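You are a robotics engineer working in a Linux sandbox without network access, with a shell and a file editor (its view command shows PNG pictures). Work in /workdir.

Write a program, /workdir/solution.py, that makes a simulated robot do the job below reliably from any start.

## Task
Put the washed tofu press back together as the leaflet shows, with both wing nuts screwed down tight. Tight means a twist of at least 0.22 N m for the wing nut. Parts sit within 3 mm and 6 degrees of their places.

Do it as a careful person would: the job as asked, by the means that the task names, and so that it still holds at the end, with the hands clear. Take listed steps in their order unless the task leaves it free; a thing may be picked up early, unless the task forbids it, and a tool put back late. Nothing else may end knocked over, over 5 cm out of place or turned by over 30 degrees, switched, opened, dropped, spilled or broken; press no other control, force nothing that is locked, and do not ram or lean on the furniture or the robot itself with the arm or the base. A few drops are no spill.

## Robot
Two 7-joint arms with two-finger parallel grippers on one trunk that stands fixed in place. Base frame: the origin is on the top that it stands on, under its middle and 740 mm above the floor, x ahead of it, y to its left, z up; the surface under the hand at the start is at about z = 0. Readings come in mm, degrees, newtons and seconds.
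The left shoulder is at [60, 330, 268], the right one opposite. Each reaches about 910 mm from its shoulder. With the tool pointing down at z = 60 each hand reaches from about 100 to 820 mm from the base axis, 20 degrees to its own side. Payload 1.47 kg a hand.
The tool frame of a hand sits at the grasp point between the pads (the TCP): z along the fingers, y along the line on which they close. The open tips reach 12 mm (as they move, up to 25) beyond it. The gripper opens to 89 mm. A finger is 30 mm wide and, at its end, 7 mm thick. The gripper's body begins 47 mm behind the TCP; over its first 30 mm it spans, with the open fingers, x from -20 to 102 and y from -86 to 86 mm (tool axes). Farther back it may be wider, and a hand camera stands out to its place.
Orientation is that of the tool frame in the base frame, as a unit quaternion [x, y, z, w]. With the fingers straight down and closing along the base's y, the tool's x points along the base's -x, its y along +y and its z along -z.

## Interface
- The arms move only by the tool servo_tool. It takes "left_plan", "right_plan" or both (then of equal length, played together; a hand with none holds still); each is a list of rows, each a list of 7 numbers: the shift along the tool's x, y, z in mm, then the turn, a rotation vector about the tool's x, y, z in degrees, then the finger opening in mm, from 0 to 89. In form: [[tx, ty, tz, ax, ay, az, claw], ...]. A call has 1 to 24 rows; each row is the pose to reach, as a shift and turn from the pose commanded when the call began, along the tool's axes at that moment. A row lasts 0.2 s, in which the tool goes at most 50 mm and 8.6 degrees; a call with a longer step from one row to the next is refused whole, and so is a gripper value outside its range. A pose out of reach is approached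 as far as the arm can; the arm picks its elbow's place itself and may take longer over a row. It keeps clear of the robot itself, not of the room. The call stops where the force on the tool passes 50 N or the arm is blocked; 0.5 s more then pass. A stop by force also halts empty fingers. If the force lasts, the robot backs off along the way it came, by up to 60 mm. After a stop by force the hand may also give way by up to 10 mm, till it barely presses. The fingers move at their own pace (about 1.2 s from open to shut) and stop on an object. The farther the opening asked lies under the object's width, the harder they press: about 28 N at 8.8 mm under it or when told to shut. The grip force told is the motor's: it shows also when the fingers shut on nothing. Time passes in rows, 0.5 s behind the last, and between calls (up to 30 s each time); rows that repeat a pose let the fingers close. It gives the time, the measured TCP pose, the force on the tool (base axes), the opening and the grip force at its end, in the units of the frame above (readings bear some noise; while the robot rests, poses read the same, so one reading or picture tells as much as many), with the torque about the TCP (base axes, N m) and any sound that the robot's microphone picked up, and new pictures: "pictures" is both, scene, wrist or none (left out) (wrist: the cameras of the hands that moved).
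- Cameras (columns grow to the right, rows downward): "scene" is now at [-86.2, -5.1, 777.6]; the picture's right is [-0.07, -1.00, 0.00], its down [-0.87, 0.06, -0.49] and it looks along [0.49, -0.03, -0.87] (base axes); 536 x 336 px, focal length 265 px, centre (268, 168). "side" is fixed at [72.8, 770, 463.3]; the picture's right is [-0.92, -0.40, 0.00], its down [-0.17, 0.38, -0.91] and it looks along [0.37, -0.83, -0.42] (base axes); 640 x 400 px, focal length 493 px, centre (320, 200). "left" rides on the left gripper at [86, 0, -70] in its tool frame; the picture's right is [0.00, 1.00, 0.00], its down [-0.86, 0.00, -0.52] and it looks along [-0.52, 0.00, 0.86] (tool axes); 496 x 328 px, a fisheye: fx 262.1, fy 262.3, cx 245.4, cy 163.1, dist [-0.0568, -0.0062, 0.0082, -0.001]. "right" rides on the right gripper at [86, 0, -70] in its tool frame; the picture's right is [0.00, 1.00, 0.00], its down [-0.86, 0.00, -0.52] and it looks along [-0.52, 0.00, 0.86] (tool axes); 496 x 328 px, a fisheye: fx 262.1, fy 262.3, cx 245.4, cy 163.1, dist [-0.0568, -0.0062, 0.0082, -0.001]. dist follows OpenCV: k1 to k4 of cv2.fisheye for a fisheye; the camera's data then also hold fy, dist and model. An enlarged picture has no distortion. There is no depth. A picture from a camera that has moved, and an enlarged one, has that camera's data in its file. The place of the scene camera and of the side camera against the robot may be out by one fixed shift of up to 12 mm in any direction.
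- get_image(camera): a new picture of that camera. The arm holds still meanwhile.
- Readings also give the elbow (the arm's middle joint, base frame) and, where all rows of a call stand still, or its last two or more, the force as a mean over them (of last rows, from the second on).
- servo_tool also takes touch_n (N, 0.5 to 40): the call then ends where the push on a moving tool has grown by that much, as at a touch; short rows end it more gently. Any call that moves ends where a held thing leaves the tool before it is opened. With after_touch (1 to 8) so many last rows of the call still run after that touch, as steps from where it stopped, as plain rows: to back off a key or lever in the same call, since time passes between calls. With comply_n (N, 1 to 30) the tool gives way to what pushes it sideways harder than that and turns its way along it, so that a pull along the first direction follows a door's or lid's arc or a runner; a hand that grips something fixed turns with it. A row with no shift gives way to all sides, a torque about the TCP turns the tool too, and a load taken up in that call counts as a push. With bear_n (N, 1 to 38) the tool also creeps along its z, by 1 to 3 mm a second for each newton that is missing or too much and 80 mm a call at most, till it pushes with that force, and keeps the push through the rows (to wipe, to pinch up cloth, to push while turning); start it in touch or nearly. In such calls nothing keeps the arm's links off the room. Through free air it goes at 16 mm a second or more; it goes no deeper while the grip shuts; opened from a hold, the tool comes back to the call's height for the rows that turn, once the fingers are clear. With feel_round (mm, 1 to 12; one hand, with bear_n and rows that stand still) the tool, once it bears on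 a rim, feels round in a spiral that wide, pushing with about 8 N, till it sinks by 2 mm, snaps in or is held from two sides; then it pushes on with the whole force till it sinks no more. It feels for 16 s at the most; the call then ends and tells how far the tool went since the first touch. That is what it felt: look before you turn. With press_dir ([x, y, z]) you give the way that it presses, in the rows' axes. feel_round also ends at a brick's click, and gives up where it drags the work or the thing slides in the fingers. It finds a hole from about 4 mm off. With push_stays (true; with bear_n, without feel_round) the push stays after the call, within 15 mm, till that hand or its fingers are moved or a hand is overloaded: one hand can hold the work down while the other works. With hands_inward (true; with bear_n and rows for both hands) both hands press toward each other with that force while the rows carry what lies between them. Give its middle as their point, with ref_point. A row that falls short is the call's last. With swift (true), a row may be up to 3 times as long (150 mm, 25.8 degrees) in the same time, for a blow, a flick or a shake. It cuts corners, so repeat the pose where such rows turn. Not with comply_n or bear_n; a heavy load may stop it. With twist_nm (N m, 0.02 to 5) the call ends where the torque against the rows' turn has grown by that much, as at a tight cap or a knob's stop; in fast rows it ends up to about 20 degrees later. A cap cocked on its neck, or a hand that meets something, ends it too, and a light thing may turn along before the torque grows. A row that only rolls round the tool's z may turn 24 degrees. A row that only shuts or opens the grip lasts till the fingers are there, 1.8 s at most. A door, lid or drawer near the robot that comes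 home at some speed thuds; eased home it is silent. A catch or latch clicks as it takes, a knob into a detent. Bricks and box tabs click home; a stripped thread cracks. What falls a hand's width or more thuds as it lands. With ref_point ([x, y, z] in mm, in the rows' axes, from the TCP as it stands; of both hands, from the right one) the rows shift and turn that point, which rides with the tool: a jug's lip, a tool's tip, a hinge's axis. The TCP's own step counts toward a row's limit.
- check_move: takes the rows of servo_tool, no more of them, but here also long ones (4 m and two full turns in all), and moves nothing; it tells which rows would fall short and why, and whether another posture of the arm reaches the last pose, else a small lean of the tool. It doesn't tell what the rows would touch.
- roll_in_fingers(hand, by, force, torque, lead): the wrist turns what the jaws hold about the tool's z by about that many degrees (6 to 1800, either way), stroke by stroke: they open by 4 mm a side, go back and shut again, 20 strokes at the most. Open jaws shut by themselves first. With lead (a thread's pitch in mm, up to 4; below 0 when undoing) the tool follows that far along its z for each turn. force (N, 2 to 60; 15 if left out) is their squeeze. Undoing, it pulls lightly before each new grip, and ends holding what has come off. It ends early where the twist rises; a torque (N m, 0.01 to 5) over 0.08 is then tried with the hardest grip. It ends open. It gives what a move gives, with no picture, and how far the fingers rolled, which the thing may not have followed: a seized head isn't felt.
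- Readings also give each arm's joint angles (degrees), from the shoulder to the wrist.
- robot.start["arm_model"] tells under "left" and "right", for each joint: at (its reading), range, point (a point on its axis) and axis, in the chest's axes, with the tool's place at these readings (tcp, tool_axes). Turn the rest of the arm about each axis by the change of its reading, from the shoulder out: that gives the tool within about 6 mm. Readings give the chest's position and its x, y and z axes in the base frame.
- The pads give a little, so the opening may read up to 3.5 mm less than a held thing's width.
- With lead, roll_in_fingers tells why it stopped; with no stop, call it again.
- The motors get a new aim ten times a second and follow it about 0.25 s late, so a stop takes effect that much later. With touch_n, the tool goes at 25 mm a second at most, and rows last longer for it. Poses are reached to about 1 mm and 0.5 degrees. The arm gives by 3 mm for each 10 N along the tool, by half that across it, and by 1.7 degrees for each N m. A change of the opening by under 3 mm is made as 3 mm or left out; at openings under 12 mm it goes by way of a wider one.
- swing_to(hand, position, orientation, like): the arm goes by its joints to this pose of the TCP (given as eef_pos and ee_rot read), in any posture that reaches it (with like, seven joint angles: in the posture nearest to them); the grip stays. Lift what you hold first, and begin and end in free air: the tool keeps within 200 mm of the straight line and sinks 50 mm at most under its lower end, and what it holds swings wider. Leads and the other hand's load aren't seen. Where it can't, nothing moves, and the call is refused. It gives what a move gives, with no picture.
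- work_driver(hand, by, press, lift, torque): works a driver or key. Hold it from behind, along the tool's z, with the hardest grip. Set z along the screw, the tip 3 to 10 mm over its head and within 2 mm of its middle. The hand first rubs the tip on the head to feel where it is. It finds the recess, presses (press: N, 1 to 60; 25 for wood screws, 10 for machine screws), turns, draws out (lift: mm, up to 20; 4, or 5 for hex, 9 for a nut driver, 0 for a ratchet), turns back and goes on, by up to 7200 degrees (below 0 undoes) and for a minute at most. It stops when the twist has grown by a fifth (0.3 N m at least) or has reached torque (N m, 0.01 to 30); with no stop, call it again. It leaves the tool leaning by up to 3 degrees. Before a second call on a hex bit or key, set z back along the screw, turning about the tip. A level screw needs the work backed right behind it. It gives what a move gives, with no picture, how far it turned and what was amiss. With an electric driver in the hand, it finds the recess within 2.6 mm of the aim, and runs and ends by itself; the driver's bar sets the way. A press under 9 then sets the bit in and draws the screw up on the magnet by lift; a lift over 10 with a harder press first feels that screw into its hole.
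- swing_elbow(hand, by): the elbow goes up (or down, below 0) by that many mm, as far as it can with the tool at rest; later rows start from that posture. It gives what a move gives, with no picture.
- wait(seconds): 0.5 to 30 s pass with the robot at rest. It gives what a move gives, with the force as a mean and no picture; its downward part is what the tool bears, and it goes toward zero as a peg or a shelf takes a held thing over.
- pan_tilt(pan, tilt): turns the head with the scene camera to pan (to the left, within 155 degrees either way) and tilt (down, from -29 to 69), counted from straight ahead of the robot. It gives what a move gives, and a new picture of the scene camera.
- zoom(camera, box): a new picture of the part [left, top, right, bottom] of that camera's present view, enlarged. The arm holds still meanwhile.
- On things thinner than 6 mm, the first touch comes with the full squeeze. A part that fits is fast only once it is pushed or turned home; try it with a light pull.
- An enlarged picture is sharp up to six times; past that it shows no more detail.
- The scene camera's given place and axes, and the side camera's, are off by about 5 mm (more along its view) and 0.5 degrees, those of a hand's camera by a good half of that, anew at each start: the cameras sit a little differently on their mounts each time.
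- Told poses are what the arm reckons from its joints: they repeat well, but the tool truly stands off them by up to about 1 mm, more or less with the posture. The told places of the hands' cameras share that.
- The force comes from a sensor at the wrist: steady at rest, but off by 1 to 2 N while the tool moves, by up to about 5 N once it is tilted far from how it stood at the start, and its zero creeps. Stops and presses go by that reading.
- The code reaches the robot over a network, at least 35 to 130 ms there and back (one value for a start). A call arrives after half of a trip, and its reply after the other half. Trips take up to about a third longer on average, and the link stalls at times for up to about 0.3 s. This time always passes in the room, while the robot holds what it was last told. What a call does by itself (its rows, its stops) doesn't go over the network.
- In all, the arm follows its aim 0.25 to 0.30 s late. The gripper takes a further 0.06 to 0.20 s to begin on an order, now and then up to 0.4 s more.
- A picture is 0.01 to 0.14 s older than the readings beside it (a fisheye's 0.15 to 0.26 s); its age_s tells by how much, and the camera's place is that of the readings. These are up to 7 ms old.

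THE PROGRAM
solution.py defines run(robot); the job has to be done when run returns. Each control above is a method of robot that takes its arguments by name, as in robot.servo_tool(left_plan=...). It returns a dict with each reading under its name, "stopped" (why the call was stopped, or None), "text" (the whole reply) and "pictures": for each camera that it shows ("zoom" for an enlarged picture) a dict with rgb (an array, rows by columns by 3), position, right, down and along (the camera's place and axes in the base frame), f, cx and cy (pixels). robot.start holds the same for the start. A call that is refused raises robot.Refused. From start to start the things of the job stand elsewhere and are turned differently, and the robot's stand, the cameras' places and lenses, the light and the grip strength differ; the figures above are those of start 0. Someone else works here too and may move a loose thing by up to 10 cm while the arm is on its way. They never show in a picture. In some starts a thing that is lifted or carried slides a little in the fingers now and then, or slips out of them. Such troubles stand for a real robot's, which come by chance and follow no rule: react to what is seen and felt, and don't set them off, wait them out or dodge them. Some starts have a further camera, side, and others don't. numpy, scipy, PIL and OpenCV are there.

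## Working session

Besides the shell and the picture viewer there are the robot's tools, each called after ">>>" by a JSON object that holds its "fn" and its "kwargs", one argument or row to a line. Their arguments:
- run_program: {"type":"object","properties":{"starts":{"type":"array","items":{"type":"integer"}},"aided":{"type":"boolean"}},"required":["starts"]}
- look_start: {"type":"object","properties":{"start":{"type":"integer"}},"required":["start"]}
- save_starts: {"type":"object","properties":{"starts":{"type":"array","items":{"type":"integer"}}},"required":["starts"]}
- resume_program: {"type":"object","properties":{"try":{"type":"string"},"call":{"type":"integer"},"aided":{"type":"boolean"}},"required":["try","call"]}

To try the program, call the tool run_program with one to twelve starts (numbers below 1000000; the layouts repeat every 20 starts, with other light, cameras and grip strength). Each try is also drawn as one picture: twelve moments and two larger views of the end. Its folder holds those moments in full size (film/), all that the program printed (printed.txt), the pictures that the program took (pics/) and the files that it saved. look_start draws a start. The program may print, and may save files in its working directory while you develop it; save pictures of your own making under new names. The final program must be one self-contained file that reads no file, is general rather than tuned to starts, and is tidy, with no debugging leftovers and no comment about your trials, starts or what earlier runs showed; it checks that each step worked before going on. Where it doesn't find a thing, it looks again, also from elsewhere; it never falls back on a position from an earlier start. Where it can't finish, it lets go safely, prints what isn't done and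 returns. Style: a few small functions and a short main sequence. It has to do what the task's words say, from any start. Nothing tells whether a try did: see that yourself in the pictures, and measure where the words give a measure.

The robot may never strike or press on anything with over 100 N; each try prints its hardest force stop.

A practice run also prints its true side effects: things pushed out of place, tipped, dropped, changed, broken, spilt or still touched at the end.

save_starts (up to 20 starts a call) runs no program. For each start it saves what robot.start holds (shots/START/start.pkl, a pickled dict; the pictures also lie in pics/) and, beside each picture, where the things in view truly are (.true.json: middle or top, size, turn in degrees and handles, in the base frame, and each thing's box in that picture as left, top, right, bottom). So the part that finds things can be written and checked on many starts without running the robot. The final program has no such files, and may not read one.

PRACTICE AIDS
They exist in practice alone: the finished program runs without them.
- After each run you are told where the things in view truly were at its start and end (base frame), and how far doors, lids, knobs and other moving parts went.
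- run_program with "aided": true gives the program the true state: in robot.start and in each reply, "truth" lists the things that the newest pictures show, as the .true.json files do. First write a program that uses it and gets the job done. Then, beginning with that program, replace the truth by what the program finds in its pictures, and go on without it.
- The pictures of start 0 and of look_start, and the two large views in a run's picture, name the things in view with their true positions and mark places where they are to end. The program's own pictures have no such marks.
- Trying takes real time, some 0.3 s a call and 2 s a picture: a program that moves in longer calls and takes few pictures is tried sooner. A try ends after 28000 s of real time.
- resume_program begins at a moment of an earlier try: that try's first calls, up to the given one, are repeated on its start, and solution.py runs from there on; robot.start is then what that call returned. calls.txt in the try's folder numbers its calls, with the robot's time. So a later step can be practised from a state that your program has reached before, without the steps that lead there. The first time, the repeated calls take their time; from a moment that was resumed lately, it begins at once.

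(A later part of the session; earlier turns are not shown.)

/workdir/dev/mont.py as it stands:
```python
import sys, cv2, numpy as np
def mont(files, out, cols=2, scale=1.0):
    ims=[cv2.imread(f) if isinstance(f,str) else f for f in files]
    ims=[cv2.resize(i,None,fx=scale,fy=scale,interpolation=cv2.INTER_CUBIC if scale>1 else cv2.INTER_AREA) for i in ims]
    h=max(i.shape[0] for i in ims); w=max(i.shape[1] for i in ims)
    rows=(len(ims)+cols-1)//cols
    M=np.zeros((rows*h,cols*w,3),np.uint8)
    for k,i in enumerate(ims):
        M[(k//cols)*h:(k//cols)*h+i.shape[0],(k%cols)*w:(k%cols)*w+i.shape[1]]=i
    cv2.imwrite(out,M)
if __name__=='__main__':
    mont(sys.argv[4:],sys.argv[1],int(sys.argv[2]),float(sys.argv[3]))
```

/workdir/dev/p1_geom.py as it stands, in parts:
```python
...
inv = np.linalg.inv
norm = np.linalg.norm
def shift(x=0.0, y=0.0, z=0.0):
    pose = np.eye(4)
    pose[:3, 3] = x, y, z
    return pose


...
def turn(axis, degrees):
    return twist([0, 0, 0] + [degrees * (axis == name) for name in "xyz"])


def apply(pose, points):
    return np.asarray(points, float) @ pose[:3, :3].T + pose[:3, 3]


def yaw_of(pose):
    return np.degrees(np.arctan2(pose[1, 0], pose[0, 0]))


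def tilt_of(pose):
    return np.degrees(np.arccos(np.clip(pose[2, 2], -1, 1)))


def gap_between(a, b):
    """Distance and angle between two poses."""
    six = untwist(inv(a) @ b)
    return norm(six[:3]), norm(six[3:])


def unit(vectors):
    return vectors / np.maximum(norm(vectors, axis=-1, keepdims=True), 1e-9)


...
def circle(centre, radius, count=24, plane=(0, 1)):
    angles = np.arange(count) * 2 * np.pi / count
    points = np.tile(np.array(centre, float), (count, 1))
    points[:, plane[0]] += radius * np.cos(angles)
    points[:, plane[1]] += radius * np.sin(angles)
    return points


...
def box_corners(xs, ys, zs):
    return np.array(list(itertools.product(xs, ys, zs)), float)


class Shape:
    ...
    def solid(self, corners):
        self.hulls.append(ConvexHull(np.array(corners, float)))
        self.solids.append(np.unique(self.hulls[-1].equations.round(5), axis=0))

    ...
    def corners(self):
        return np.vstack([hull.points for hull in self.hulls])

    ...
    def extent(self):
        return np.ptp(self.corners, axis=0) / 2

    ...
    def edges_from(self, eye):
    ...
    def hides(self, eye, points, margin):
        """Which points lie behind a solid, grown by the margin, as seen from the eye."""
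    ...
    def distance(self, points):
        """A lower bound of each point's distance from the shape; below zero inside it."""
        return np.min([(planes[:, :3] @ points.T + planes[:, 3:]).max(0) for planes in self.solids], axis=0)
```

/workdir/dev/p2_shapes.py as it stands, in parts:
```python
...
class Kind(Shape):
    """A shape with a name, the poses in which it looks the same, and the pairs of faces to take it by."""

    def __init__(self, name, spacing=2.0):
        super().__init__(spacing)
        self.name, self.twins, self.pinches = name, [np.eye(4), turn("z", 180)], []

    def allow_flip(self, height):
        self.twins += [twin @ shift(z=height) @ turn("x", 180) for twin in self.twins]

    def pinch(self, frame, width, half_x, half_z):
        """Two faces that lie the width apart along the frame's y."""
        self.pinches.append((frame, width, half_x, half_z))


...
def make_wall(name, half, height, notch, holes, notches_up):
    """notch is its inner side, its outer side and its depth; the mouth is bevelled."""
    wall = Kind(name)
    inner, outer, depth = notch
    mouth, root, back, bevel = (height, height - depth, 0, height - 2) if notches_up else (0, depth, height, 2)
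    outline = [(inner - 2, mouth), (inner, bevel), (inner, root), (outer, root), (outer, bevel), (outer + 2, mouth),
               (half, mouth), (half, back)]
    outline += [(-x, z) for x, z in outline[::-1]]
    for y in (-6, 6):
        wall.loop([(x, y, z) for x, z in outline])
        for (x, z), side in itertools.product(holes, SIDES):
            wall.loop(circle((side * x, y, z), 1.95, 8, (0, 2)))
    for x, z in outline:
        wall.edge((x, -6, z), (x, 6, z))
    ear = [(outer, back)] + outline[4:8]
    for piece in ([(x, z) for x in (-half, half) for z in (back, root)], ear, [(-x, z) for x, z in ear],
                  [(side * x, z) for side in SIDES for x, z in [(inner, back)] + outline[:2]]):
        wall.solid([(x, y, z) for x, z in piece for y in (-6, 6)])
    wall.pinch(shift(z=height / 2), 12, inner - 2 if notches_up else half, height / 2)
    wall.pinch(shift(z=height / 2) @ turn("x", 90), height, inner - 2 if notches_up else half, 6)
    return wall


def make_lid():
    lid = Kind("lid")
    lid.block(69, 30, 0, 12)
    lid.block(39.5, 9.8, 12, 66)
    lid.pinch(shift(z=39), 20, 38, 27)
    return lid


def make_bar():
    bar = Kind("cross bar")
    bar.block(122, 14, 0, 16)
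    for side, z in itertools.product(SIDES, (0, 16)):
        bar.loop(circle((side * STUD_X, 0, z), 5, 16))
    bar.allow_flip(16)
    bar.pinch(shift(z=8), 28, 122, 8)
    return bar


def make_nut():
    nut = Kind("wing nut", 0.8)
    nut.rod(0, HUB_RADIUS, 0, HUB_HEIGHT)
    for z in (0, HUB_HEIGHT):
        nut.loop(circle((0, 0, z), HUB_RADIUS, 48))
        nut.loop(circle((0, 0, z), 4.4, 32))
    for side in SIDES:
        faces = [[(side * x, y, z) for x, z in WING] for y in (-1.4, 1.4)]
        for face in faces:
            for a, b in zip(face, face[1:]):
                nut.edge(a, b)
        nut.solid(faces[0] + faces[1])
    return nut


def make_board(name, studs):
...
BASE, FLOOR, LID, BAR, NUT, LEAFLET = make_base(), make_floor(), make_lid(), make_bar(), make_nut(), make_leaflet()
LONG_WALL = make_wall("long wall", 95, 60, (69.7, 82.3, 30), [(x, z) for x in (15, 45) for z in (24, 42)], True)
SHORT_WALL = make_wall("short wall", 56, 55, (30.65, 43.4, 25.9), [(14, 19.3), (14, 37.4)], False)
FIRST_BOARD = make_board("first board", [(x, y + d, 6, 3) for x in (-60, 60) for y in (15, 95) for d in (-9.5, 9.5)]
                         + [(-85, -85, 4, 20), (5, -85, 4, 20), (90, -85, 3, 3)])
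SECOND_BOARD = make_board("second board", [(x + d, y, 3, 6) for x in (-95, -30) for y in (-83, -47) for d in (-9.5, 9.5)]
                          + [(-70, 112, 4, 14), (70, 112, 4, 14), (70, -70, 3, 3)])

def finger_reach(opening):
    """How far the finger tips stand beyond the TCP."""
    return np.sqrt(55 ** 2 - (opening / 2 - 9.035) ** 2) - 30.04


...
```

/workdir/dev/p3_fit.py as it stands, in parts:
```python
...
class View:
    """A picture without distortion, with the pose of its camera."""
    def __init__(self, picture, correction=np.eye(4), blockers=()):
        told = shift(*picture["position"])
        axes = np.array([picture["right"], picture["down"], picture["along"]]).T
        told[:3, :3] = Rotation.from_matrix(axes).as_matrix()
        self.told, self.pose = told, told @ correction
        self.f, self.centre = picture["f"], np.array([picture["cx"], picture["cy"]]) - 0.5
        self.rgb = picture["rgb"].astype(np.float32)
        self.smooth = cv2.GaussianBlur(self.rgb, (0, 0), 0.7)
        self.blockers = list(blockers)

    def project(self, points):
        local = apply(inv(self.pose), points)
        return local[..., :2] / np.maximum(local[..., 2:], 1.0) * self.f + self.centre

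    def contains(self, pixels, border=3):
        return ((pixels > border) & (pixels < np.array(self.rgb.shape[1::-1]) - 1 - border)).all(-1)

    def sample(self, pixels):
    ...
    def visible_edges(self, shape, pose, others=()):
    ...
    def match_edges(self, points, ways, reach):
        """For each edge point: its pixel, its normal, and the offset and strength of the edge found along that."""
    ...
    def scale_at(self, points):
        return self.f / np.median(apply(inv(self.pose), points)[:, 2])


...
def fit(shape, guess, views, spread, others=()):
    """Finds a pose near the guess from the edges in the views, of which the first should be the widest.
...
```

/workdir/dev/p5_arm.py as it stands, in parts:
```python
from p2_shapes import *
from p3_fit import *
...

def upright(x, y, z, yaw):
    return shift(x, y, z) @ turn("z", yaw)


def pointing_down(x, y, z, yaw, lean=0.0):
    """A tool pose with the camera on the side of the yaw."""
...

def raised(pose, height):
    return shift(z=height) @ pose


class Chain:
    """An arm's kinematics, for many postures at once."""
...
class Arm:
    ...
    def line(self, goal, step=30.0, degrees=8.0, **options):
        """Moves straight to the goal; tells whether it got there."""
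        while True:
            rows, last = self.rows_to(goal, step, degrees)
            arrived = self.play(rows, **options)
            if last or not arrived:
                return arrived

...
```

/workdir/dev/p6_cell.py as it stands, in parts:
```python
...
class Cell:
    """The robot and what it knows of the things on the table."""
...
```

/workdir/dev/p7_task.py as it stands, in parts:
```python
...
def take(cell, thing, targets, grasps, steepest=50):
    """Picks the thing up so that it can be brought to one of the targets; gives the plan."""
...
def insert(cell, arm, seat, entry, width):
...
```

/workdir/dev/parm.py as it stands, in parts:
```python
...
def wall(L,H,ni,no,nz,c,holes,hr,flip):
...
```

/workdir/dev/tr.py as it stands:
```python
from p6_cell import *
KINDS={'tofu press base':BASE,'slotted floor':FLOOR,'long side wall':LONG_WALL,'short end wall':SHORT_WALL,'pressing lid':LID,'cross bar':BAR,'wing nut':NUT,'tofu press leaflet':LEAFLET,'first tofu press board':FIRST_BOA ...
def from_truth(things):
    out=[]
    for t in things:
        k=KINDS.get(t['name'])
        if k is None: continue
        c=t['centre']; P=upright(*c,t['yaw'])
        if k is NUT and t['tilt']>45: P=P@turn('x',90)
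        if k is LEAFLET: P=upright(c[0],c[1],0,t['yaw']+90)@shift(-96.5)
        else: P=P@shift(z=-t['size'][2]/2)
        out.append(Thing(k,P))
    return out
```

```bash
cd /workdir; cat runs/017_start0/log.txt | grep -v '^back'; cd runs/017_start0; python3 ../../dev/mont.py /workdir/tmp/m.png 4 0.8 $(ls d*.png | tail -4)
```

```text
#1 nut 0.85 [0.10 -0.59 -11.39] 21.24 [0.00 0.00 1.00]
#2 nut 0.97 [-0.44 -0.51 -11.25] 0.15 [0.00 0.01 1.00]
shut None z 150.00 xy [0.00 -0.30] J [36 13.00 -55] F [-0.10 -0.20 -0.10] T [ 0.04 -0.01  0.  ] gap 20.20 t 491.40
turn None z 149.60 xy [0.30 0.20] J [-4.40 52 127] F [1.30 -0.50 0.10] T [0.05 0.02 0.03] gap 20.50 t 494.00
shut None z 149.50 xy [0.20 -0.40] J [36 13.00 -56] F [0.10 0.00 0.10] T [0.01 0.02 0.01] gap 20.50 t 499.50
turn None z 149.00 xy [0.10 0.40] J [-4.20 52 127] F [0.90 0.30 0.00] T [0.05 0.01 0.02] gap 20.90 t 502.20
shut None z 149.00 xy [0.10 -0.50] J [36 12.90 -55] F [0.20 0.10 0.20] T [0.   0.04 0.  ] gap 20.50 t 507.70
turn None z 148.40 xy [0.30 0.30] J [-3.20 51 128] F [0.80 -0.10 -0.20] T [0.05 0.05 0.03] gap 20.90 t 510.40
#3 nut 0.89 [-0.81 -0.57 -12.85] 3.31 [0.00 0.01 1.00]
shut None z 148.40 xy [0.00 0.10] J [36 13.10 -55] F [-0.20 -0.20 0.10] T [ 0.02 -0.03  0.  ] gap 20.90 t 517.30
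turn None z 147.30 xy [0.30 0.50] J [-2.80 51 128] F [1.20 0.20 -0.70] T [0.05 0.07 0.03] gap 21.20 t 520.00
shut None z 148.20 xy [0.10 -0.30] J [37 12.20 -55] F [-0.10 -0.50 0.30] T [ 0.08 -0.01 -0.01] gap 20.20 t 525.50
turn None z 147.00 xy [0.20 0.30] J [-3.20 51 128] F [0.40 -0.10 0.10] T [ 0.04 -0.05  0.03] gap 20.50 t 528.70
shut None z 147.30 xy [-0.50 -0.50] J [37 12.70 -55] F [-0.10 -0.10 0.40] T [ 0.02 -0.01 -0.01] gap 20.50 t 534.20
turn None z 146.60 xy [0.50 0.30] J [-3.30 51 128] F [0.50 0.00 0.30] T [0.01 0.   0.02] gap 20.90 t 536.90
#4 nut 0.89 [-0.68 -0.51 -14.96] 2.96 [0.00 0.01 1.00]
shut None z 146.70 xy [0.30 0.00] J [37 12.50 -55] F [0.20 -0.10 0.20] T [0.02 0.04 0.  ] gap 20.50 t 543.90
turn None z 146.40 xy [0.30 -0.10] J [-2.20 50 128] F [1.70 1.00 0.40] T [0.04 0.03 0.03] gap 20.90 t 546.60
shut None z 145.60 xy [0.00 -0.20] J [38 11.90 -55] F [0.00 -0.20 0.60] T [0.03 0.02 0.  ] gap 20.90 t 552.30
turn None z 145.00 xy [0.50 0.20] J [-2.90 51 128] F [1.00 -0.10 0.80] T [0.01 0.03 0.04] gap 21.20 t 555.00
shut None z 145.10 xy [0.20 -0.10] J [37 12.40 -55] F [-0.10 0.20 0.20] T [0. 0. 0.] gap 20.20 t 560.80
turn None z 144.90 xy [0.30 0.40] J [-2.10 50 129] F [-0.20 -0.90 0.40] T [ 0.03 -0.03  0.03] gap 20.50 t 563.50
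#5 nut 0.91 [-0.84 -0.60 -16.78] 2.14 [0.00 0.01 1.00]
shut None z 145.10 xy [-0.10 -0.60] J [38 11.70 -54] F [-0.10 -0.10 0.10] T [0.04 0.   0.  ] gap 20.50 t 570.50
turn None z 143.70 xy [0.20 -0.10] J [-1.80 50 129] F [0.10 -0.30 -0.30] T [ 0.   -0.02  0.03] gap 20.90 t 573.40
shut None z 144.40 xy [-0.20 0.30] J [38 11.70 -54] F [0.00 -0.20 0.30] T [ 0.05  0.01 -0.01] gap 20.50 t 578.90
turn None z 143.40 xy [0.60 0.00] J [-2.20 51 128] F [0.00 0.20 0.10] T [ 0.05 -0.02  0.04] gap 20.90 t 581.50
shut None z 143.20 xy [-0.10 -0.10] J [38 12.00 -55] F [0.00 -0.10 0.10] T [0.03 0.01 0.01] gap 20.90 t 587.10
turn None z 142.80 xy [0.50 -0.10] J [-1.60 50 129] F [0.60 0.00 0.00] T [0.05 0.03 0.04] gap 21.20 t 589.80
#6 nut 0.88 [-0.69 -0.06 -18.25] 3.72 [0.00 0.01 1.00]
shut None z 143.10 xy [0.20 -0.60] J [38 11.60 -54] F [0.10 -0.70 -0.10] T [0.1  0.02 0.  ] gap 20.20 t 596.60
turn None z 142.40 xy [0.50 -0.20] J [-1.20 50 129] F [0.30 -0.50 0.30] T [ 0.07 -0.04  0.03] gap 20.50 t 600.10
shut None z 142.70 xy [-0.30 0.10] J [38 11.30 -54] F [0.10 0.10 0.50] T [ 0.    0.01 -0.01] gap 20.50 t 605.60
turn None z 141.80 xy [0.10 0.40] J [-0.90 50 130] F [0.90 0.40 0.70] T [0.   0.01 0.03] gap 20.90 t 608.30
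```

```bash
cd /workdir
cat dev/t5.py; python3 - <<'EOF'
import json,glob
for s in range(20):
    T=json.load(open(f'/workdir/shots/{s}/pics/000_scene.true.json'))['things']
    print(s,[(t['centre'],t['yaw'],t['tilt'],t['foot_top_z']) for t in T if t['name']=='wing nut'])
import pickle
S=pickle.load(open('/workdir/runs/008_start11/survey.pkl','rb'))
print(type(S), S.keys() if isinstance(S,dict) else len(S))
EOF
sed -n '/def run/,$p' runs/008_start11/solution.py
```

```text
import pickle,sys
from p3_fit import *
from mont import mont
def top(views,z,x0=-40,x1=700,y0=-640,y1=660,s=1.0):
    # image: up = +x, left = +y
    xs=x1-(np.arange(int((x1-x0)*s))+.5)/s; ys=y1-(np.arange(int((y1-y0)*s))+.5)/s
    P=np.stack(np.broadcast_arrays(xs[:,None],ys[None],z),-1)
    out=np.zeros(P.shape,np.float32); best=np.zeros(P.shape[:2])
    for v in views:
        px=v.project(P); h,w=v.rgb.shape[:2]
        m=np.minimum(np.minimum(px[...,0]+1,w-px[...,0]),np.minimum(px[...,1]+1,h-px[...,1]))
        k=m>best; out[k]=v.sample(px)[k]; best[k]=m[k]
    return out
if __name__=='__main__':
    ims=[]
    for s in map(int,sys.argv[1:]):
        p,tiles,hand=pickle.load(open('/workdir/runs/008_start%d/survey.pkl'%s,'rb'))
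        print([round(t['f']) for t in tiles],p['position'],p['along'])
        ims.append(np.clip(top([View(t) for t in tiles],10),0,255).astype(np.uint8)[...,::-1])
    mont(ims,'/workdir/tmp/a.png',1,1)
0 [([172.0, 116.0, 9.0], 171.0, 90, [0.0, 18.0]), ([246.0, -458.0, 17.0], 178.0, 90, [1.0, 32.0])]
1 [([200.0, 403.0, 9.0], -27.0, 90, [-7.0, 24.0]), ([264.0, -361.0, 17.0], 5.0, 90, [8.0, 26.0])]
2 [([57.0, 227.0, 9.0], -156.0, 90, [0.0, 18.0]), ([226.0, -350.0, 17.0], -30.0, 90, [8.0, 26.0])]
3 [([254.0, 324.0, 17.0], -38.0, 90, [8.0, 26.0]), ([262.0, -322.0, 17.0], 121.0, 90, [8.0, 26.0])]
4 [([192.0, 292.0, 17.0], 78.0, 90, [8.0, 26.0]), ([238.0, -325.0, 17.0], 58.0, 90, [8.0, 26.0])]
5 [([79.0, 231.0, 9.0], -3.0, 90, [0.0, 18.0]), ([248.0, -336.0, 17.0], -172.0, 90, [8.0, 26.0])]
6 [([174.0, 276.0, 9.0], -161.0, 90, [0.0, 18.0]), ([241.0, -335.0, 17.0], -145.0, 90, [8.0, 26.0])]
7 [([91.0, 145.0, 9.0], 155.0, 90, [0.0, 18.0]), ([255.0, -431.0, 17.0], -91.0, 90, [8.0, 26.0])]
8 [([209.0, 431.0, 17.0], -86.0, 90, [8.0, 26.0]), ([302.0, -265.0, 17.0], -33.0, 90, [8.0, 26.0])]
9 [([213.0, 402.0, 17.0], 100.0, 90, [8.0, 26.0]), ([150.0, -141.0, 9.0], -81.0, 90, [0.0, 18.0])]
10 [([254.0, 290.0, 17.0], -45.0, 90, [8.0, 26.0]), ([199.0, -274.0, 17.0], -159.0, 90, [8.0, 26.0])]
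11 [([201.0, 331.0, 8.0], -120.0, 126, [-6.0, 22.0]), ([283.0, -359.0, 17.0], 124.0, 90, [8.0, 26.0])]
12 [([163.0, 175.0, 9.0], 179.0, 90, [0.0, 18.0]), ([246.0, -473.0, 17.0], -43.0, 90, [8.0, 26.0])]
13 [([119.0, 221.0, 9.0], 101.0, 90, [0.0, 18.0]), ([237.0, -474.0, 17.0], -72.0, 90, [8.0, 26.0])]
14 [([181.0, 275.0, 9.0], 83.0, 90, [0.0, 18.0]), ([250.0, -301.0, 17.0], -107.0, 90, [8.0, 26.0])]
15 [([166.0, 322.0, 9.0], 28.0, 90, [0.0, 18.0]), ([252.0, -287.0, 17.0], 151.0, 90, [8.0, 26.0])]
16 [([90.0, 237.0, 9.0], -118.0, 90, [0.0, 18.0]), ([243.0, -474.0, 17.0], 97.0, 90, [8.0, 26.0])]
17 [([225.0, 372.0, 17.0], 94.0, 90, [8.0, 26.0]), ([266.0, -418.0, 17.0], -49.0, 90, [1.0, 32.0])]
18 [([177.0, 219.0, 9.0], 135.0, 90, [0.0, 18.0]), ([304.0, -378.0, 17.0], -64.0, 90, [8.0, 26.0])]
19 [([220.0, 373.0, 17.0], 24.0, 90, [8.0, 26.0]), ([240.0, -298.0, 17.0], 146.0, 90, [8.0, 26.0])]
<class 'tuple'> 3
def run(robot):
    L=Arm(robot,'left'); R=Arm(robot,'right')
    for a,g in ((L,1),(R,-1)):
        p=a.pose; p[0,3]=min(p[0,3],400); p[2,3]=max(p[2,3],300); a.move(p)
        a.swing(T(down(80*g),[60+400*np.cos(np.radians(80)),g*(330+400*np.sin(np.radians(80))),280]))
    r=robot.pan_tilt(pan=0,tilt=62); p=r['pictures']['scene']
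    X=(np.array([(x,y,0) for x in (0,680) for y in (-640,660)])-p['position'])@np.array([p['right'],p['down'],p['along']]).T
    uv=X[:,:2]/X[:,2:]*p['f']+[p['cx'],p['cy']]
    lo=np.clip(uv.min(0),0,[536,336]); hi=np.clip(uv.max(0),0,[536,336]); lo[1]=max(0,lo[1]-45)
    xs=np.linspace(lo[0],hi[0],5); ys=np.linspace(lo[1],hi[1],4)
    tiles=[robot.zoom(camera='scene',box=[float(v) for v in (xs[i],ys[j],xs[i+1],ys[j+1])])['pictures']['zoom'] for i in range(4) for j in range(3)]
    hand=[]
    for a,g,pt in ((L,1,(230,400,0)),(R,-1,(340,-330,0))):
        a.swing(T(down(30*g),[pt[0]+130,pt[1]+g*70,300]))
        robot.wait(seconds=.5)
        hand.append([robot.zoom(camera=a.name,box=b)['pictures']['zoom'] for b in ([70,10,426,300],[124,60,372,246])])
    pickle.dump((p,tiles,hand),open('survey.pkl','wb'))
```

```bash
cd /workdir/dev; python3 t5.py 11 2; python3 - <<'EOF'
import pickle,numpy as np,cv2
import sys; sys.path.insert(0,'/workdir/dev')
from p3_fit import *
from mont import mont
p,tiles,hand=pickle.load(open('/workdir/runs/008_start11/survey.pkl','rb'))
ims=[]
for v in hand[0]+tiles:
    V=View(v); q=V.project(np.array([201,331,8.]))
    if V.contains(q,20):
        r=int(45*V.scale_at(np.array([[201,331,8.]]))); x,y=q.astype(int)
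        ims.append(cv2.resize(v['rgb'][max(0,y-r):y+r,max(0,x-r):x+r,::-1],(400,400),interpolation=cv2.INTER_CUBIC))
mont(ims,'/workdir/tmp/m.png',3,1)
EOF
```

```text
[1137, 1138, 1137, 1137, 1138, 1137, 1137, 1138, 1137, 1137, 1138, 1137] [-88.4  -0.  775.5] [ 4.686e-01  1.000e-04 -8.834e-01]
[1160, 1160, 1160, 1160, 1160, 1160, 1160, 1160, 1160, 1160, 1160, 1160] [-8.850e+01  1.000e-01  7.754e+02] [ 4.673e-01  4.000e-04 -8.841e-01]
```

View /workdir/tmp/a.png

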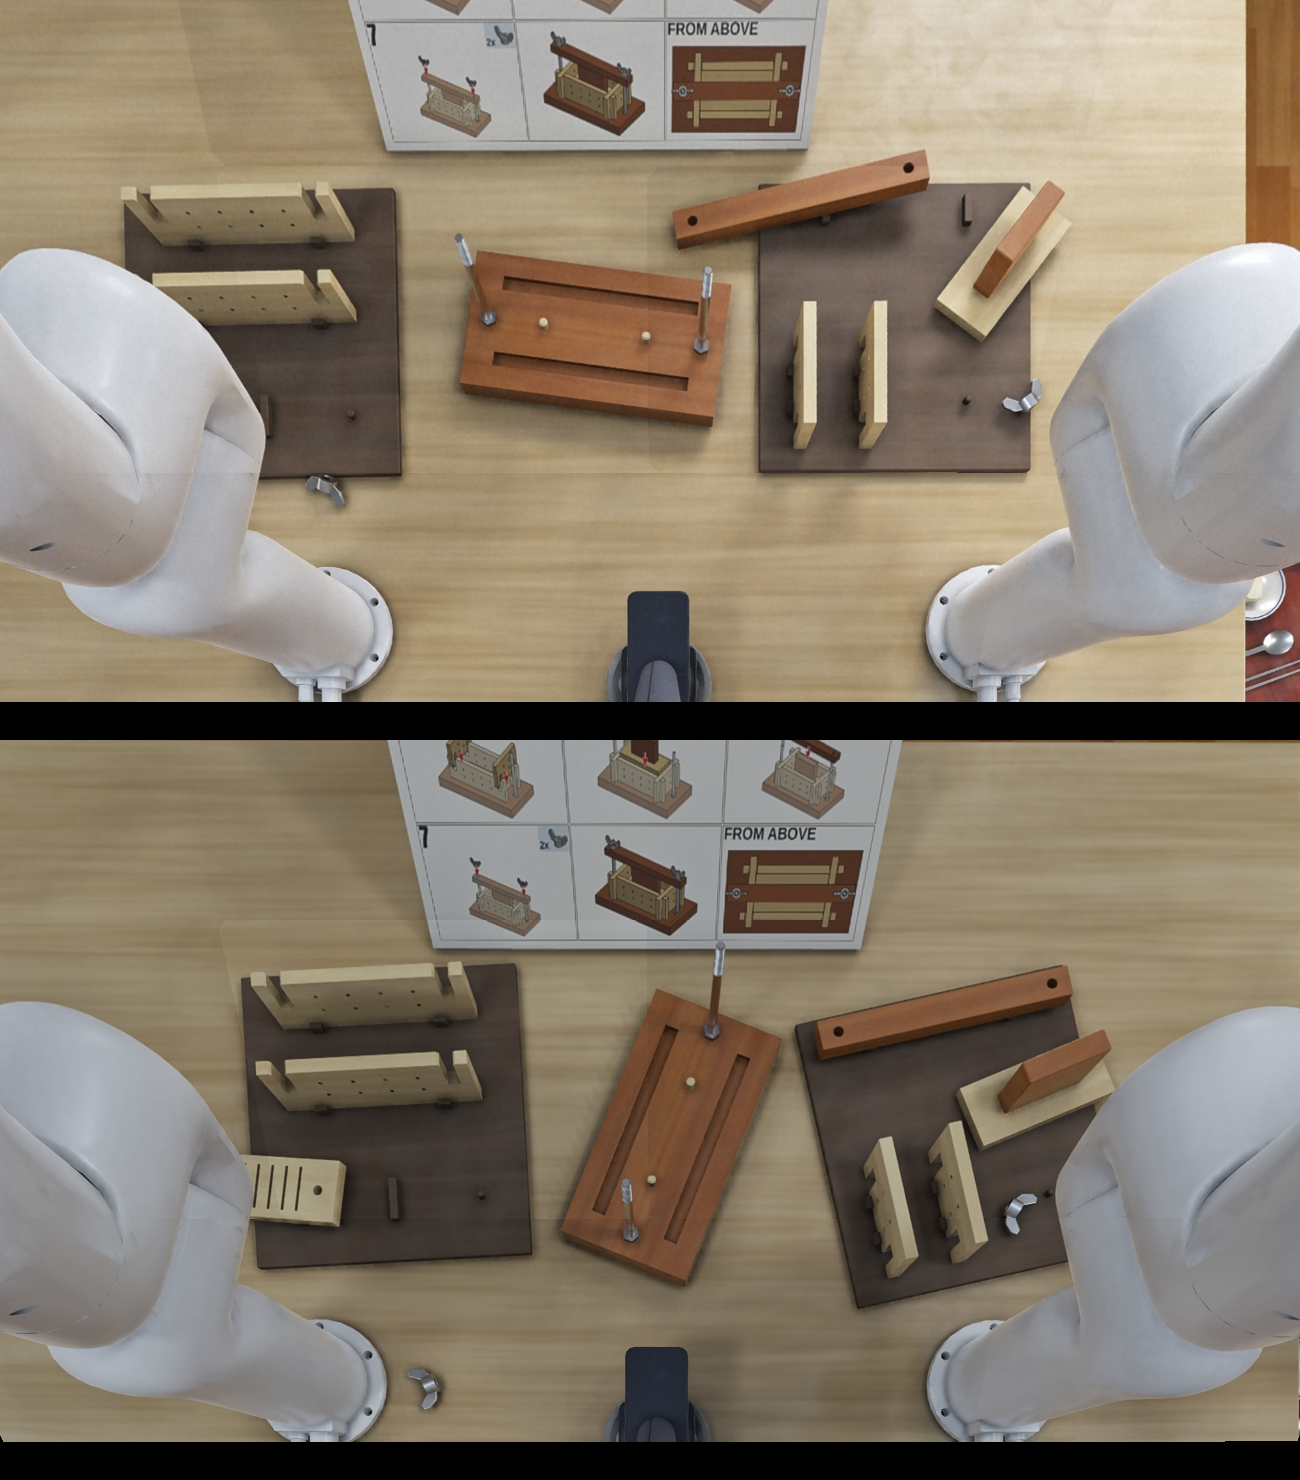

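View /workdir/tmp/m.png

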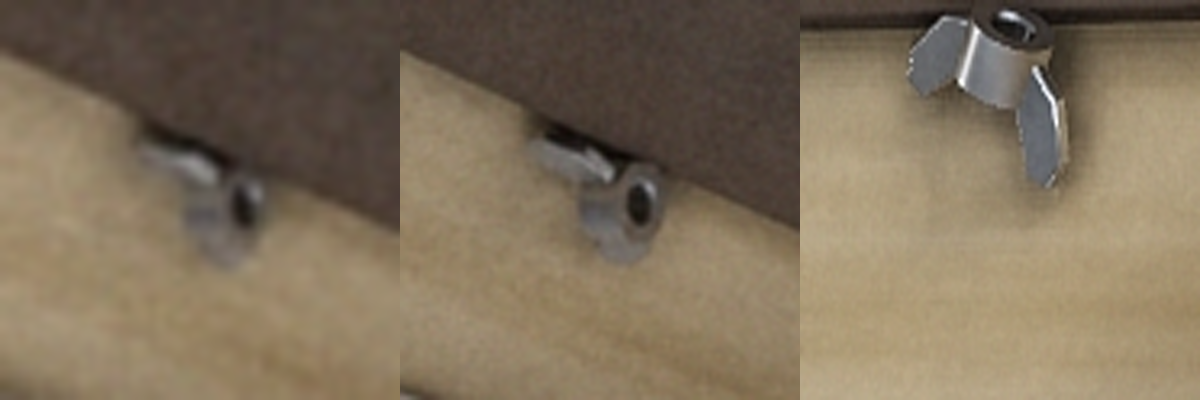

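```bash
cd /workdir/dev; python3 - <<'EOF'
import re
s=open('p2_shapes.py').read()
s=s.replace('''    """A shape with a name, the poses in which it looks the same, and the pairs of faces to take it by."""

    def __init__(self, name, spacing=2.0):
        super().__init__(spacing)
        self.name, self.twins, self.pinches = name, [np.eye(4), turn("z", 180)], []
''','''    """A shape with a name, the poses in which it looks the same, the ways it can lie, and faces to take it by."""

    def __init__(self, name, spacing=2.0):
        super().__init__(spacing)
        self.name, self.twins, self.pinches = name, [np.eye(4), turn("z", 180)], []
        self.rests = [np.eye(4)]

    def allow_rest(self, attitude):
        x, y, _ = apply(attitude, self.middle)
        self.rests.append(shift(-x, -y, -apply(attitude, self.corners)[:, 2].min()) @ attitude)
''')
s=s.replace('''    wall.pinch(shift(z=height / 2), 12,''','''    wall.allow_rest(turn("x", 90))
    wall.pinch(shift(z=height / 2), 12,''')
s=s.replace('''    lid.pinch(shift(z=39), 20, 38, 27)
''','''    lid.allow_rest(turn("x", 110.5))
    lid.pinch(shift(z=39), 20, 38, 27)
''')
s=s.replace('''    bar.pinch(shift(z=8), 28, 122, 8)
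''','''    bar.allow_rest(turn("x", 90))
    bar.pinch(shift(z=8), 28, 122, 8)
''')
s=s.replace('''        nut.solid(faces[0] + faces[1])
''','''        nut.solid(faces[0] + faces[1])
    for tilt, roll in ((90, -18), (90, 18), (126, 0)):
        nut.allow_rest(turn("x", tilt) @ turn("z", roll))
''')
open('p2_shapes.py','w').write(s)
s=open('p3_fit.py').read()
s=s.replace('''        self.blockers = list(blockers)
''','''        self.blockers = list(blockers)
        self.shown = np.ones(self.rgb.shape[:2], bool)
''')
s=s.replace('''        return ((pixels > border) & (pixels < np.array(self.rgb.shape[1::-1]) - 1 - border)).all(-1)
''','''        inner = np.clip(pixels, border, np.array(self.shown.shape[::-1]) - 1 - border)
        return (inner == pixels).all(-1) & self.shown[inner[..., 1].astype(int), inner[..., 0].astype(int)]
''')
open('p3_fit.py','w').write(s)
EOF
cat > p4_detect.py <<'EOF'
from p2_shapes import *
from p3_fit import *
# ---------------------------------------------------------------- finding things in a picture

Sighting = collections.namedtuple("Sighting", "merit pose")
BINS = 8


def overhead(views, points, pixel):
    """Joins views from one place into one that looks straight down on the points, with that many mm to a pixel."""
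    eye = views[0].pose[:3, 3]
    ground = (points[:, :2] - eye[:2]) * eye[2] / np.maximum(eye[2] - points[:, 2:], eye[2] / 3)
    low, high = np.clip([ground.min(0) - 10, ground.max(0) + 10], [[-900], [-880]], [[1180], [1200]])
    xs, ys = np.arange(low[0], high[0], pixel), np.arange(high[1], low[1], -pixel)
    grid = np.stack(np.broadcast_arrays(xs + eye[0], ys[:, None] + eye[1], 0.0), -1)
    rgb, depth = np.zeros(grid.shape, np.float32), np.full(grid.shape[:2], -np.inf)
    for view in views:
        pixels = view.project(grid).astype(np.float32)
        inside = np.minimum(pixels + 1, np.array(view.rgb.shape[1::-1]) - pixels).min(2)
        inside = np.where(view.contains(pixels, 0), inside, np.minimum(inside, 0))
        part = cv2.remap(view.rgb, pixels[..., 0], pixels[..., 1], cv2.INTER_LINEAR, borderMode=cv2.BORDER_REPLICATE)
        rgb[inside > depth], depth = part[inside > depth], np.maximum(depth, inside)
    joined = View({"position": eye, "right": (1, 0, 0), "down": (0, -1, 0), "along": (0, 0, -1), "rgb": rgb,
                   "f": eye[2] / pixel, "cx": 0.5 - low[0] / pixel, "cy": 0.5 + high[1] / pixel},
                  blockers=views[0].blockers)
    joined.shown = cv2.morphologyEx(np.uint8(depth > 0), cv2.MORPH_CLOSE, np.ones((5, 5))) > 0
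    return joined


def silhouette(view, items):
    mask = np.zeros(view.shown.shape, np.uint8)
    for shape, pose in items:
        for hull in shape.hulls:
            pixels = np.clip(view.project(apply(pose, hull.points)), -30000, 30000).astype(np.int32)
            cv2.fillConvexPoly(mask, cv2.convexHull(pixels), 1)
    return mask > 0


def open_ground(view, others):
    """Where the view shows the table and what lies on it."""
    return view.shown & ~silhouette(view, view.blockers + [item for item in others if item[0] is LEAFLET])


def edge_maps(view, others, slack):
    """For each direction, how near each pixel is to an edge that the other things don't account for."""
    gain = 100 / 8 / (view.smooth.mean(2, keepdims=True) + 100)
    across, down = (cv2.Sobel(view.smooth, -1, *order) * gain for order in ((1, 0), (0, 1)))
    known = np.zeros(view.shown.shape, np.uint8)
    for shape, pose in others:
        for pixel in view.project(apply(pose, view.visible_edges(shape, pose, without(others, pose))[0])):
            cv2.circle(known, pixel.round().astype(int).tolist(), 2, 1, -1)
    ground, size, maps = open_ground(view, others), (2 * slack + 1,) * 2, []
    for angle in np.arange(BINS) * np.pi / BINS:
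        along, normal = (norm(across * np.cos(a) + down * np.sin(a), axis=2) for a in (angle, angle + np.pi / 2))
        strength = np.clip((normal - 1.5 * along - 1) / 4, 0, 1) * (ground & (known == 0))
        strength = np.maximum(strength, 0.35 * (~ground | (known > 0))).astype(np.float32)
        maps.append(cv2.blur(cv2.dilate(strength, cv2.getStructuringElement(cv2.MORPH_ELLIPSE, size)), size))
    return np.float32(maps - 0.3 * np.mean(maps, axis=0))


def without(items, pose):
    return [item for item in items if item[1] is not pose]


@functools.lru_cache(None)
def template(kind, direction):
    """A spread of the edge points that show from that direction."""
    eye = kind.middle + 600 * unit(np.array(direction, float))
    points, ways = kind.edges_from(eye)
    shown = np.flatnonzero(~kind.hides(eye, points, -0.08))
    chosen = shown[np.linspace(0, len(shown) - 1, 70).astype(int)]
    return points[chosen], ways[chosen]


def best_match(kind, pose, view, maps, offsets):
    """The score and the pose where the kind's edges match best, among shifts of the pose along the table."""
    eye = view.pose[:3, 3]
    points, ways = template(kind, tuple(np.round(4 * unit(apply(inv(pose), eye) - kind.middle))))
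    points = apply(pose, points)
    pixels = view.project(points)
    along = view.project(points + 0.1 * ways @ pose[:3, :3].T) - pixels
    bins = np.round(np.arctan2(along[:, 1], along[:, 0]) / np.pi * BINS).astype(int) % BINS
    moves = offsets * view.f / np.maximum(eye[2] - points[:, 2:], 20)
    columns = np.clip(pixels[:, :1] + moves + 0.5, 0, maps.shape[2] - 1).astype(int)
    rows = np.clip(pixels[:, 1:] - moves + 0.5, 0, maps.shape[1] - 1).astype(int) + bins[:, None] * maps.shape[1]
    scores = maps.take(rows[:, None] * maps.shape[2] + columns[:, :, None]).mean(0)
    x, y = np.unravel_index(scores.argmax(), scores.shape)
    return Sighting(scores[x, y], shift(offsets[x], offsets[y]) @ pose)


def candidates(kind, view, maps, spots, offsets):
    """Rough poses of the kind about the spots, the likeliest first."""
    step, found = np.degrees(1.5 * (offsets[1] - offsets[0]) / kind.extent.max()), []
    for rest in kind.rests:
        twofold = any((rest @ twin @ inv(rest))[2, 2] > 0.99 for twin in kind.twins[1:])
        yaws = np.arange(-45, 45, step) if kind is LEAFLET else np.arange(0, 180 if twofold else 360, step)
        for spot in spots:
            matches = [best_match(kind, upright(*spot, yaw) @ rest, view, maps, offsets) for yaw in yaws]
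            scores = np.array([match.merit for match in matches])
            peaks = (scores >= np.roll(scores, 1)) & (scores >= np.roll(scores, -1))
            found += [match for match, peak in zip(matches, peaks) if peak]
    return sorted(found, key=lambda match: -match.merit)


def metal_spots(view, others):
    """Points on the table where something small is much bluer than its surroundings."""
    blue = np.uint8(np.clip(500 * (view.smooth[..., 2] + 5) / (view.smooth.sum(2) + 15), 0, 255))
    lifted = cv2.morphologyEx(cv2.GaussianBlur(blue, (0, 0), 1.2), cv2.MORPH_TOPHAT, np.ones((35, 35)))
    metal = cv2.GaussianBlur(np.float32(np.minimum(lifted, 30) * open_ground(view, others)), (0, 0), 8)
    rows, columns = np.nonzero((metal == cv2.dilate(metal, np.ones((31, 31)))) & (metal > 4))
    order, eye = np.argsort(-metal[rows, columns])[:8], view.pose[:3, 3]
    offsets = (np.c_[columns, rows][order] - view.centre) * (1, -1) * (eye[2] - 13) / view.f
    return np.c_[eye[:2] + offsets, np.full(len(order), 4.0)]


def levelled(spread, pose):
    """A spread along and about the table's axes, told in the pose's own."""
    return np.sqrt(np.reshape(spread, (2, 3)) ** 2 @ pose[:3, :3] ** 2).ravel()


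def examine(kind, guess, view, spread, others):
    """The fitted pose and its merit: the share of its edges that were found, less where little of it is in view."""
    pose = fit(kind, guess, [view], levelled(spread, guess), others)[0]
    pose, share, _ = fit(kind, pose, [view], levelled(spread, pose) / 2, others)
    eye = apply(inv(pose), view.pose[:3, 3])
    whole = (~kind.hides(eye, kind.edges_from(eye)[0], -0.08)).sum()
    return Sighting(share * min(1.0, 0.3 + 1.2 * len(view.visible_edges(kind, pose, others)[0]) / whole), pose)


def intrudes(kind, pose, others):
    """Whether a good part of the thing would lie inside the others."""
    points = apply(pose, kind.skin)
    depth = np.min([points[:, 2] + 5] + [shape.distance(apply(inv(at), points)) + 4 * (shape in BOARDS) for shape, at in others], axis=0)
    return (depth < 2).mean() > 0.35


def locate(kind, view, area, others):
    """The best sighting of a thing of that kind whose middle lies in the area, given by two opposite corners."""
    low, high = np.array(area, float)
    reach = norm(kind.extent[:2])
    volume = box_corners(*zip(low - reach, high + reach), (0, 2 * kind.extent[2] + 20))
    above = overhead([view], volume, 1.0 if kind is NUT else 1.5)
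    if kind is NUT:
        spots = [spot for spot in metal_spots(above, others) if (spot[:2] > low).all() and (spot[:2] < high).all()]
        maps, offsets, spread = edge_maps(above, others, 1), np.arange(-12, 13, 2.0), (2, 2, 3, 6, 6, 6)
    else:
        loose = kind in PARTS
        spots = [(x, y, 8 * loose) for x in np.arange(low[0], high[0], 100) + 50 for y in np.arange(low[1], high[1], 100) + 50]
        maps, offsets = edge_maps(above, others, 2), np.arange(-48, 49, 4.0)
        spread = (4, 4, 5, 4, 4, 2.5) if loose else (4, 4, 2, 0.5, 0.5, 2)
    tried, best = [], Sighting(0.0, None)
    for score, guess in candidates(kind, above, maps, spots, offsets):
        if len(tried) == 8:
            break
        if all(max(gap_between(guess @ twin, earlier)) > 12 for earlier in tried for twin in kind.twins):
            tried.append(guess)
            sighting = examine(kind, guess, view, spread, others)
            if DBG: print('   ', kind.name, round(float(score), 2), round(sighting.merit, 2), sighting.pose[:3, 3].round(), round(yaw_of(sighting.pose)), round(tilt_of(sighting.pose)), intrudes(kind, sighting.pose, others))  #D
            if sighting.merit > best.merit and (kind not in PARTS or not intrudes(kind, sighting.pose, others)):
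                best = sighting
    return best
DBG = False  #D
EOF
python3 - <<'EOF'
s=open('/workdir/dev/p2_shapes.py').read()
s=s.replace('''

def finger_reach''','''BOARDS, PARTS = (FIRST_BOARD, SECOND_BOARD), (FLOOR, LONG_WALL, SHORT_WALL, LID, BAR, NUT)


def finger_reach''',1)
open('/workdir/dev/p2_shapes.py','w').write(s)
EOF
sed -i 's/^from p2_shapes import \*$/from p4_detect import */; /^from p3_fit import \*$/d' p5_arm.py
cat > t13.py <<'EOF'
import pickle,sys,json,time,types
import p4_detect
from tr import *
from mont import mont
np.set_printoptions(suppress=True,linewidth=200,precision=2)
def draw(view,items):
    im=np.clip(view.rgb[...,::-1],0,255).astype(np.uint8).copy()
    for shape,pose in items:
        p,w=view.visible_edges(shape,pose,without(items,pose))
        if not len(p): continue
        px,n,o,st=view.match_edges(apply(pose,p),w@pose[:3,:3].T,2.5)
        for q,oo,s in zip(px.round().astype(int),o,st): cv2.circle(im,q.tolist(),1,(0,220,0) if s>3 and abs(oo)<1 else (0,0,255),-1)
    return im
def offcell(s):
    st=pickle.load(open('/workdir/shots/%d/start.pkl'%s,'rb'))
    return Cell(types.SimpleNamespace(start=st))
def truth(s): return from_truth(json.load(open('/workdir/shots/%d/pics/000_scene.true.json'%s))['things'])
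ORDER=[LEAFLET,BASE,BAR,LONG_WALL,LONG_WALL,LID,FLOOR,SHORT_WALL,SHORT_WALL,FIRST_BOARD,SECOND_BOARD,NUT,NUT]
if __name__=='__main__':
  p4_detect.DBG='v' in sys.argv
  for s in [int(a) for a in sys.argv[1:] if a.isdigit()]:
    p,tiles,hand=pickle.load(open('/workdir/runs/008_start%d/survey.pkl'%s,'rb'))
    cell=offcell(s); T=truth(s)
    bl=[(cell.body,np.eye(4))]+[b for a in cell.arms for b in cell.parked[a]]
    bl[0][0].hulls.pop(1); bl[0][0].solids.pop(1)
    view=overhead([View(t,blockers=bl) for t in tiles],box_corners((-20,900),(-640,660),(0,60)),0.9)
    found=[]; line=[]
    for k in ORDER:
        t0=time.time()
        m,pose=locate(k,view,((20,-580),(620,580)),found)
        if pose is None: line.append('%s none'%k.name); continue
        e=min((apply(pose,k.middle)-apply(t.pose,k.middle) for t in T if t.kind is k),key=norm,default=np.full(3,999.))
        line.append('%s %.2f e%s y%.0f t%.0f %.0fs'%(k.name[:6],m,e.round().astype(int),yaw_of(pose),tilt_of(pose),time.time()-t0))
        if m>0.55: found.append((k,pose))
    print(s,' | '.join(line),flush=True)
    cv2.imwrite('/workdir/tmp/s%d.png'%s,np.rot90(draw(view,found)))
EOF
time python3 t13.py 11 v
```

```text
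Traceback (most recent call last):
  File "/workdir/dev/t13.py", line 30, in <module>
    m,pose=locate(k,view,((20,-580),(620,580)),found)
           ~~~~~~^^^^^^^^^^^^^^^^^^^^^^^^^^^^^^^^^^^^
  File "/workdir/dev/p4_detect.py", line 152, in locate
    for score, guess in candidates(kind, above, maps, spots, offsets):
                        ~~~~~~~~~~^^^^^^^^^^^^^^^^^^^^^^^^^^^^^^^^^^^
  File "/workdir/dev/p4_detect.py", line 98, in candidates
    matches = [best_match(kind, upright(*spot, yaw) @ rest, view, maps, offsets) for yaw in yaws]
                                ^^^^^^^
NameError: name 'upright' is not defined. Did you mean: 'copyright'?

real	0m4.287s
user	0m3.835s
sys	0m0.559s
```

```bash
cd /workdir/dev; python3 - <<'EOF'
s=open('p5_arm.py').read()
a='''def upright(x, y, z, yaw):
    return shift(x, y, z) @ turn("z", yaw)


'''
b='''def raised(pose, height):
    return shift(z=height) @ pose


'''
s=s.replace(a,'').replace(b,'')
open('p5_arm.py','w').write(s)
s=open('p1_geom.py').read()
s=s.replace('def apply(',a+b+'def apply(',1)
open('p1_geom.py','w').write(s)
EOF
time python3 t13.py 11 v | awk '/^   /{k=$1 $2; n[k]++; if(n[k]>5) next} {print}'
```

```text
    leaflet 0.64 0.99 [560.  68.  -3.] 0 0 False
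    leaflet 0.47 0.58 [555. 206.   1.] 0 0 False
    leaflet 0.46 0.56 [555. -80.   2.] 0 0 False
    leaflet 0.44 0.18 [176. 120.   1.] 6 0 False
    leaflet 0.44 0.57 [521. 479.  -0.] 2 0 False
    leaflet 0.44 0.59 [508. 475.  -0.] 2 0 False
    leaflet 0.43 0.25 [274.  40.  -1.] -14 0 False
    leaflet 0.41 0.29 [547. 339.   2.] 3 0 False
    base 0.82 0.91 [354.  63.   7.] 82 0 False
    base 0.51 0.56 [354.  17.  -2.] 82 1 False
    base 0.49 0.32 [ 347. -163.   10.] 0 2 False
    base 0.45 0.48 [368. 128.  -2.] 82 1 False
    base 0.42 0.18 [ 347. -117.    0.] 12 1 False
    base 0.4 0.29 [316.  26.   5.] 83 2 False
    base 0.4 0.36 [452. 394.  -4.] 91 1 True
    base 0.4 0.15 [366.   7.  -0.] 98 0 False
    cross bar 0.78 0.93 [ 495. -136.    7.] 100 5 False
    cross bar 0.62 0.66 [ 482. -136.   24.] 99 106 False
    cross bar 0.6 0.67 [ 342. -113.    7.] 0 8 False
    cross bar 0.6 0.67 [ 504. -182.   10.] 102 3 False
    cross bar 0.57 0.52 [ 222. -219.   25.] 87 75 False
    long wall 0.7 0.93 [458. 398.  15.] 91 0 False
    long wall 0.6 0.94 [378. 396.  16.] 91 0 False
    long wall 0.56 0.56 [322. -95.  19.] 0 99 False
    long wall 0.54 0.64 [ 338. -105.    8.] 0 8 False
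    long wall 0.52 0.58 [ 321. -104.   11.] -180 7 False
    lid 0.78 0.91 [ 424. -335.   19.] 143 0 False
    lid 0.62 0.72 [ 217. -270.   42.] -90 112 False
    lid 0.62 0.88 [ 424. -334.   20.] 143 0 False
    lid 0.59 0.56 [ 294. -124.   10.] -179 11 False
    lid 0.58 0.57 [ 251. -165.   24.] 90 2 False
    lid 0.56 0.54 [ 226. -179.   44.] -89 112 False
    lid 0.56 0.5 [387. 252.  39.] 2 108 False
    lid 0.55 0.66 [ 218. -280.   40.] -90 112 False
    slotted floor 0.46 0.31 [ 298. -166.   17.] 91 3 False
    slotted floor 0.43 0.44 [ 301. -129.   -3.] 0 7 False
    slotted floor 0.4 0.23 [ 307. -195.    8.] 99 14 False
    slotted floor 0.39 0.25 [ 324. -166.   20.] 90 3 False
    slotted floor 0.38 0.43 [ 327. -129.   -2.] 1 8 False
    short wall 0.78 0.93 [ 306. -139.   14.] -180 0 False
    short wall 0.72 0.9 [ 306. -204.   14.] 0 1 False
    short wall 0.61 0.33 [ 303. -168.    6.] 148 3 False
    short wall 0.54 0.54 [ 282. -154.   16.] -91 94 False
    short wall 0.52 0.52 [ 282. -154.   18.] 179 94 False
    first board 0.64 0.84 [ 372. -234.    5.] -90 1 False
    first board 0.62 0.79 [ 372. -234.    5.] 90 1 False
    first board 0.58 0.9 [368. 399.  -0.] -89 0 False
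    first board 0.57 0.63 [ 366. -242.    1.] 0 1 False
    first board 0.56 0.62 [ 366. -242.    0.] 180 1 False
    second board 0.68 0.9 [ 372. -234.    5.] -90 1 False
    second board 0.63 0.83 [ 372. -234.    5.] 90 1 False
    second board 0.57 0.63 [ 366. -242.    0.] -180 0 False
    second board 0.55 0.61 [ 366. -242.    0.] 0 1 False
    second board 0.51 0.48 [419.  44.  -1.] 0 1 False
    wing nut 0.57 0.78 [219. 329.  18.] -119 124 False
    wing nut 0.57 0.8 [ 289. -367.   14.] 129 86 False
    wing nut 0.53 0.75 [ 290. -369.   11.] 122 89 False
    wing nut 0.45 0.58 [217. 330.  13.] -110 98 False
    wing nut 0.45 0.0 [358. -43.   4.] 178 0 True
11 leafle 0.99 e[21  8 -3] y-0 t0 2s | base 0.91 e[9 2 7] y82 t0 3s | cross  0.93 e[21  2 -6] y100 t5 3s | long w 0.94 e[7 1 8] y91 t0 3s | long w 0.93 e[7 1 7] y91 t0 3s | lid 0.91 e[ 8  3 11] y143 t0 2s | slotte 0.44 e[  82 -593  -14] y0 t7 2s | short  0.93 e[11  1  5] y-180 t0 2s | short  0.90 e[11  1  5] y0 t1 2s | first  0.90 e[12  4  0] y-89 t0 3s | second 0.90 e[12  1  5] y-90 t1 3s | wing n 0.80 e[15 -1 -3] y129 t86 1s | wing n 0.78 e[10  2  4] y-119 t124 1s
real	0m33.831s
user	0m43.576s
sys	0m0.571s
```

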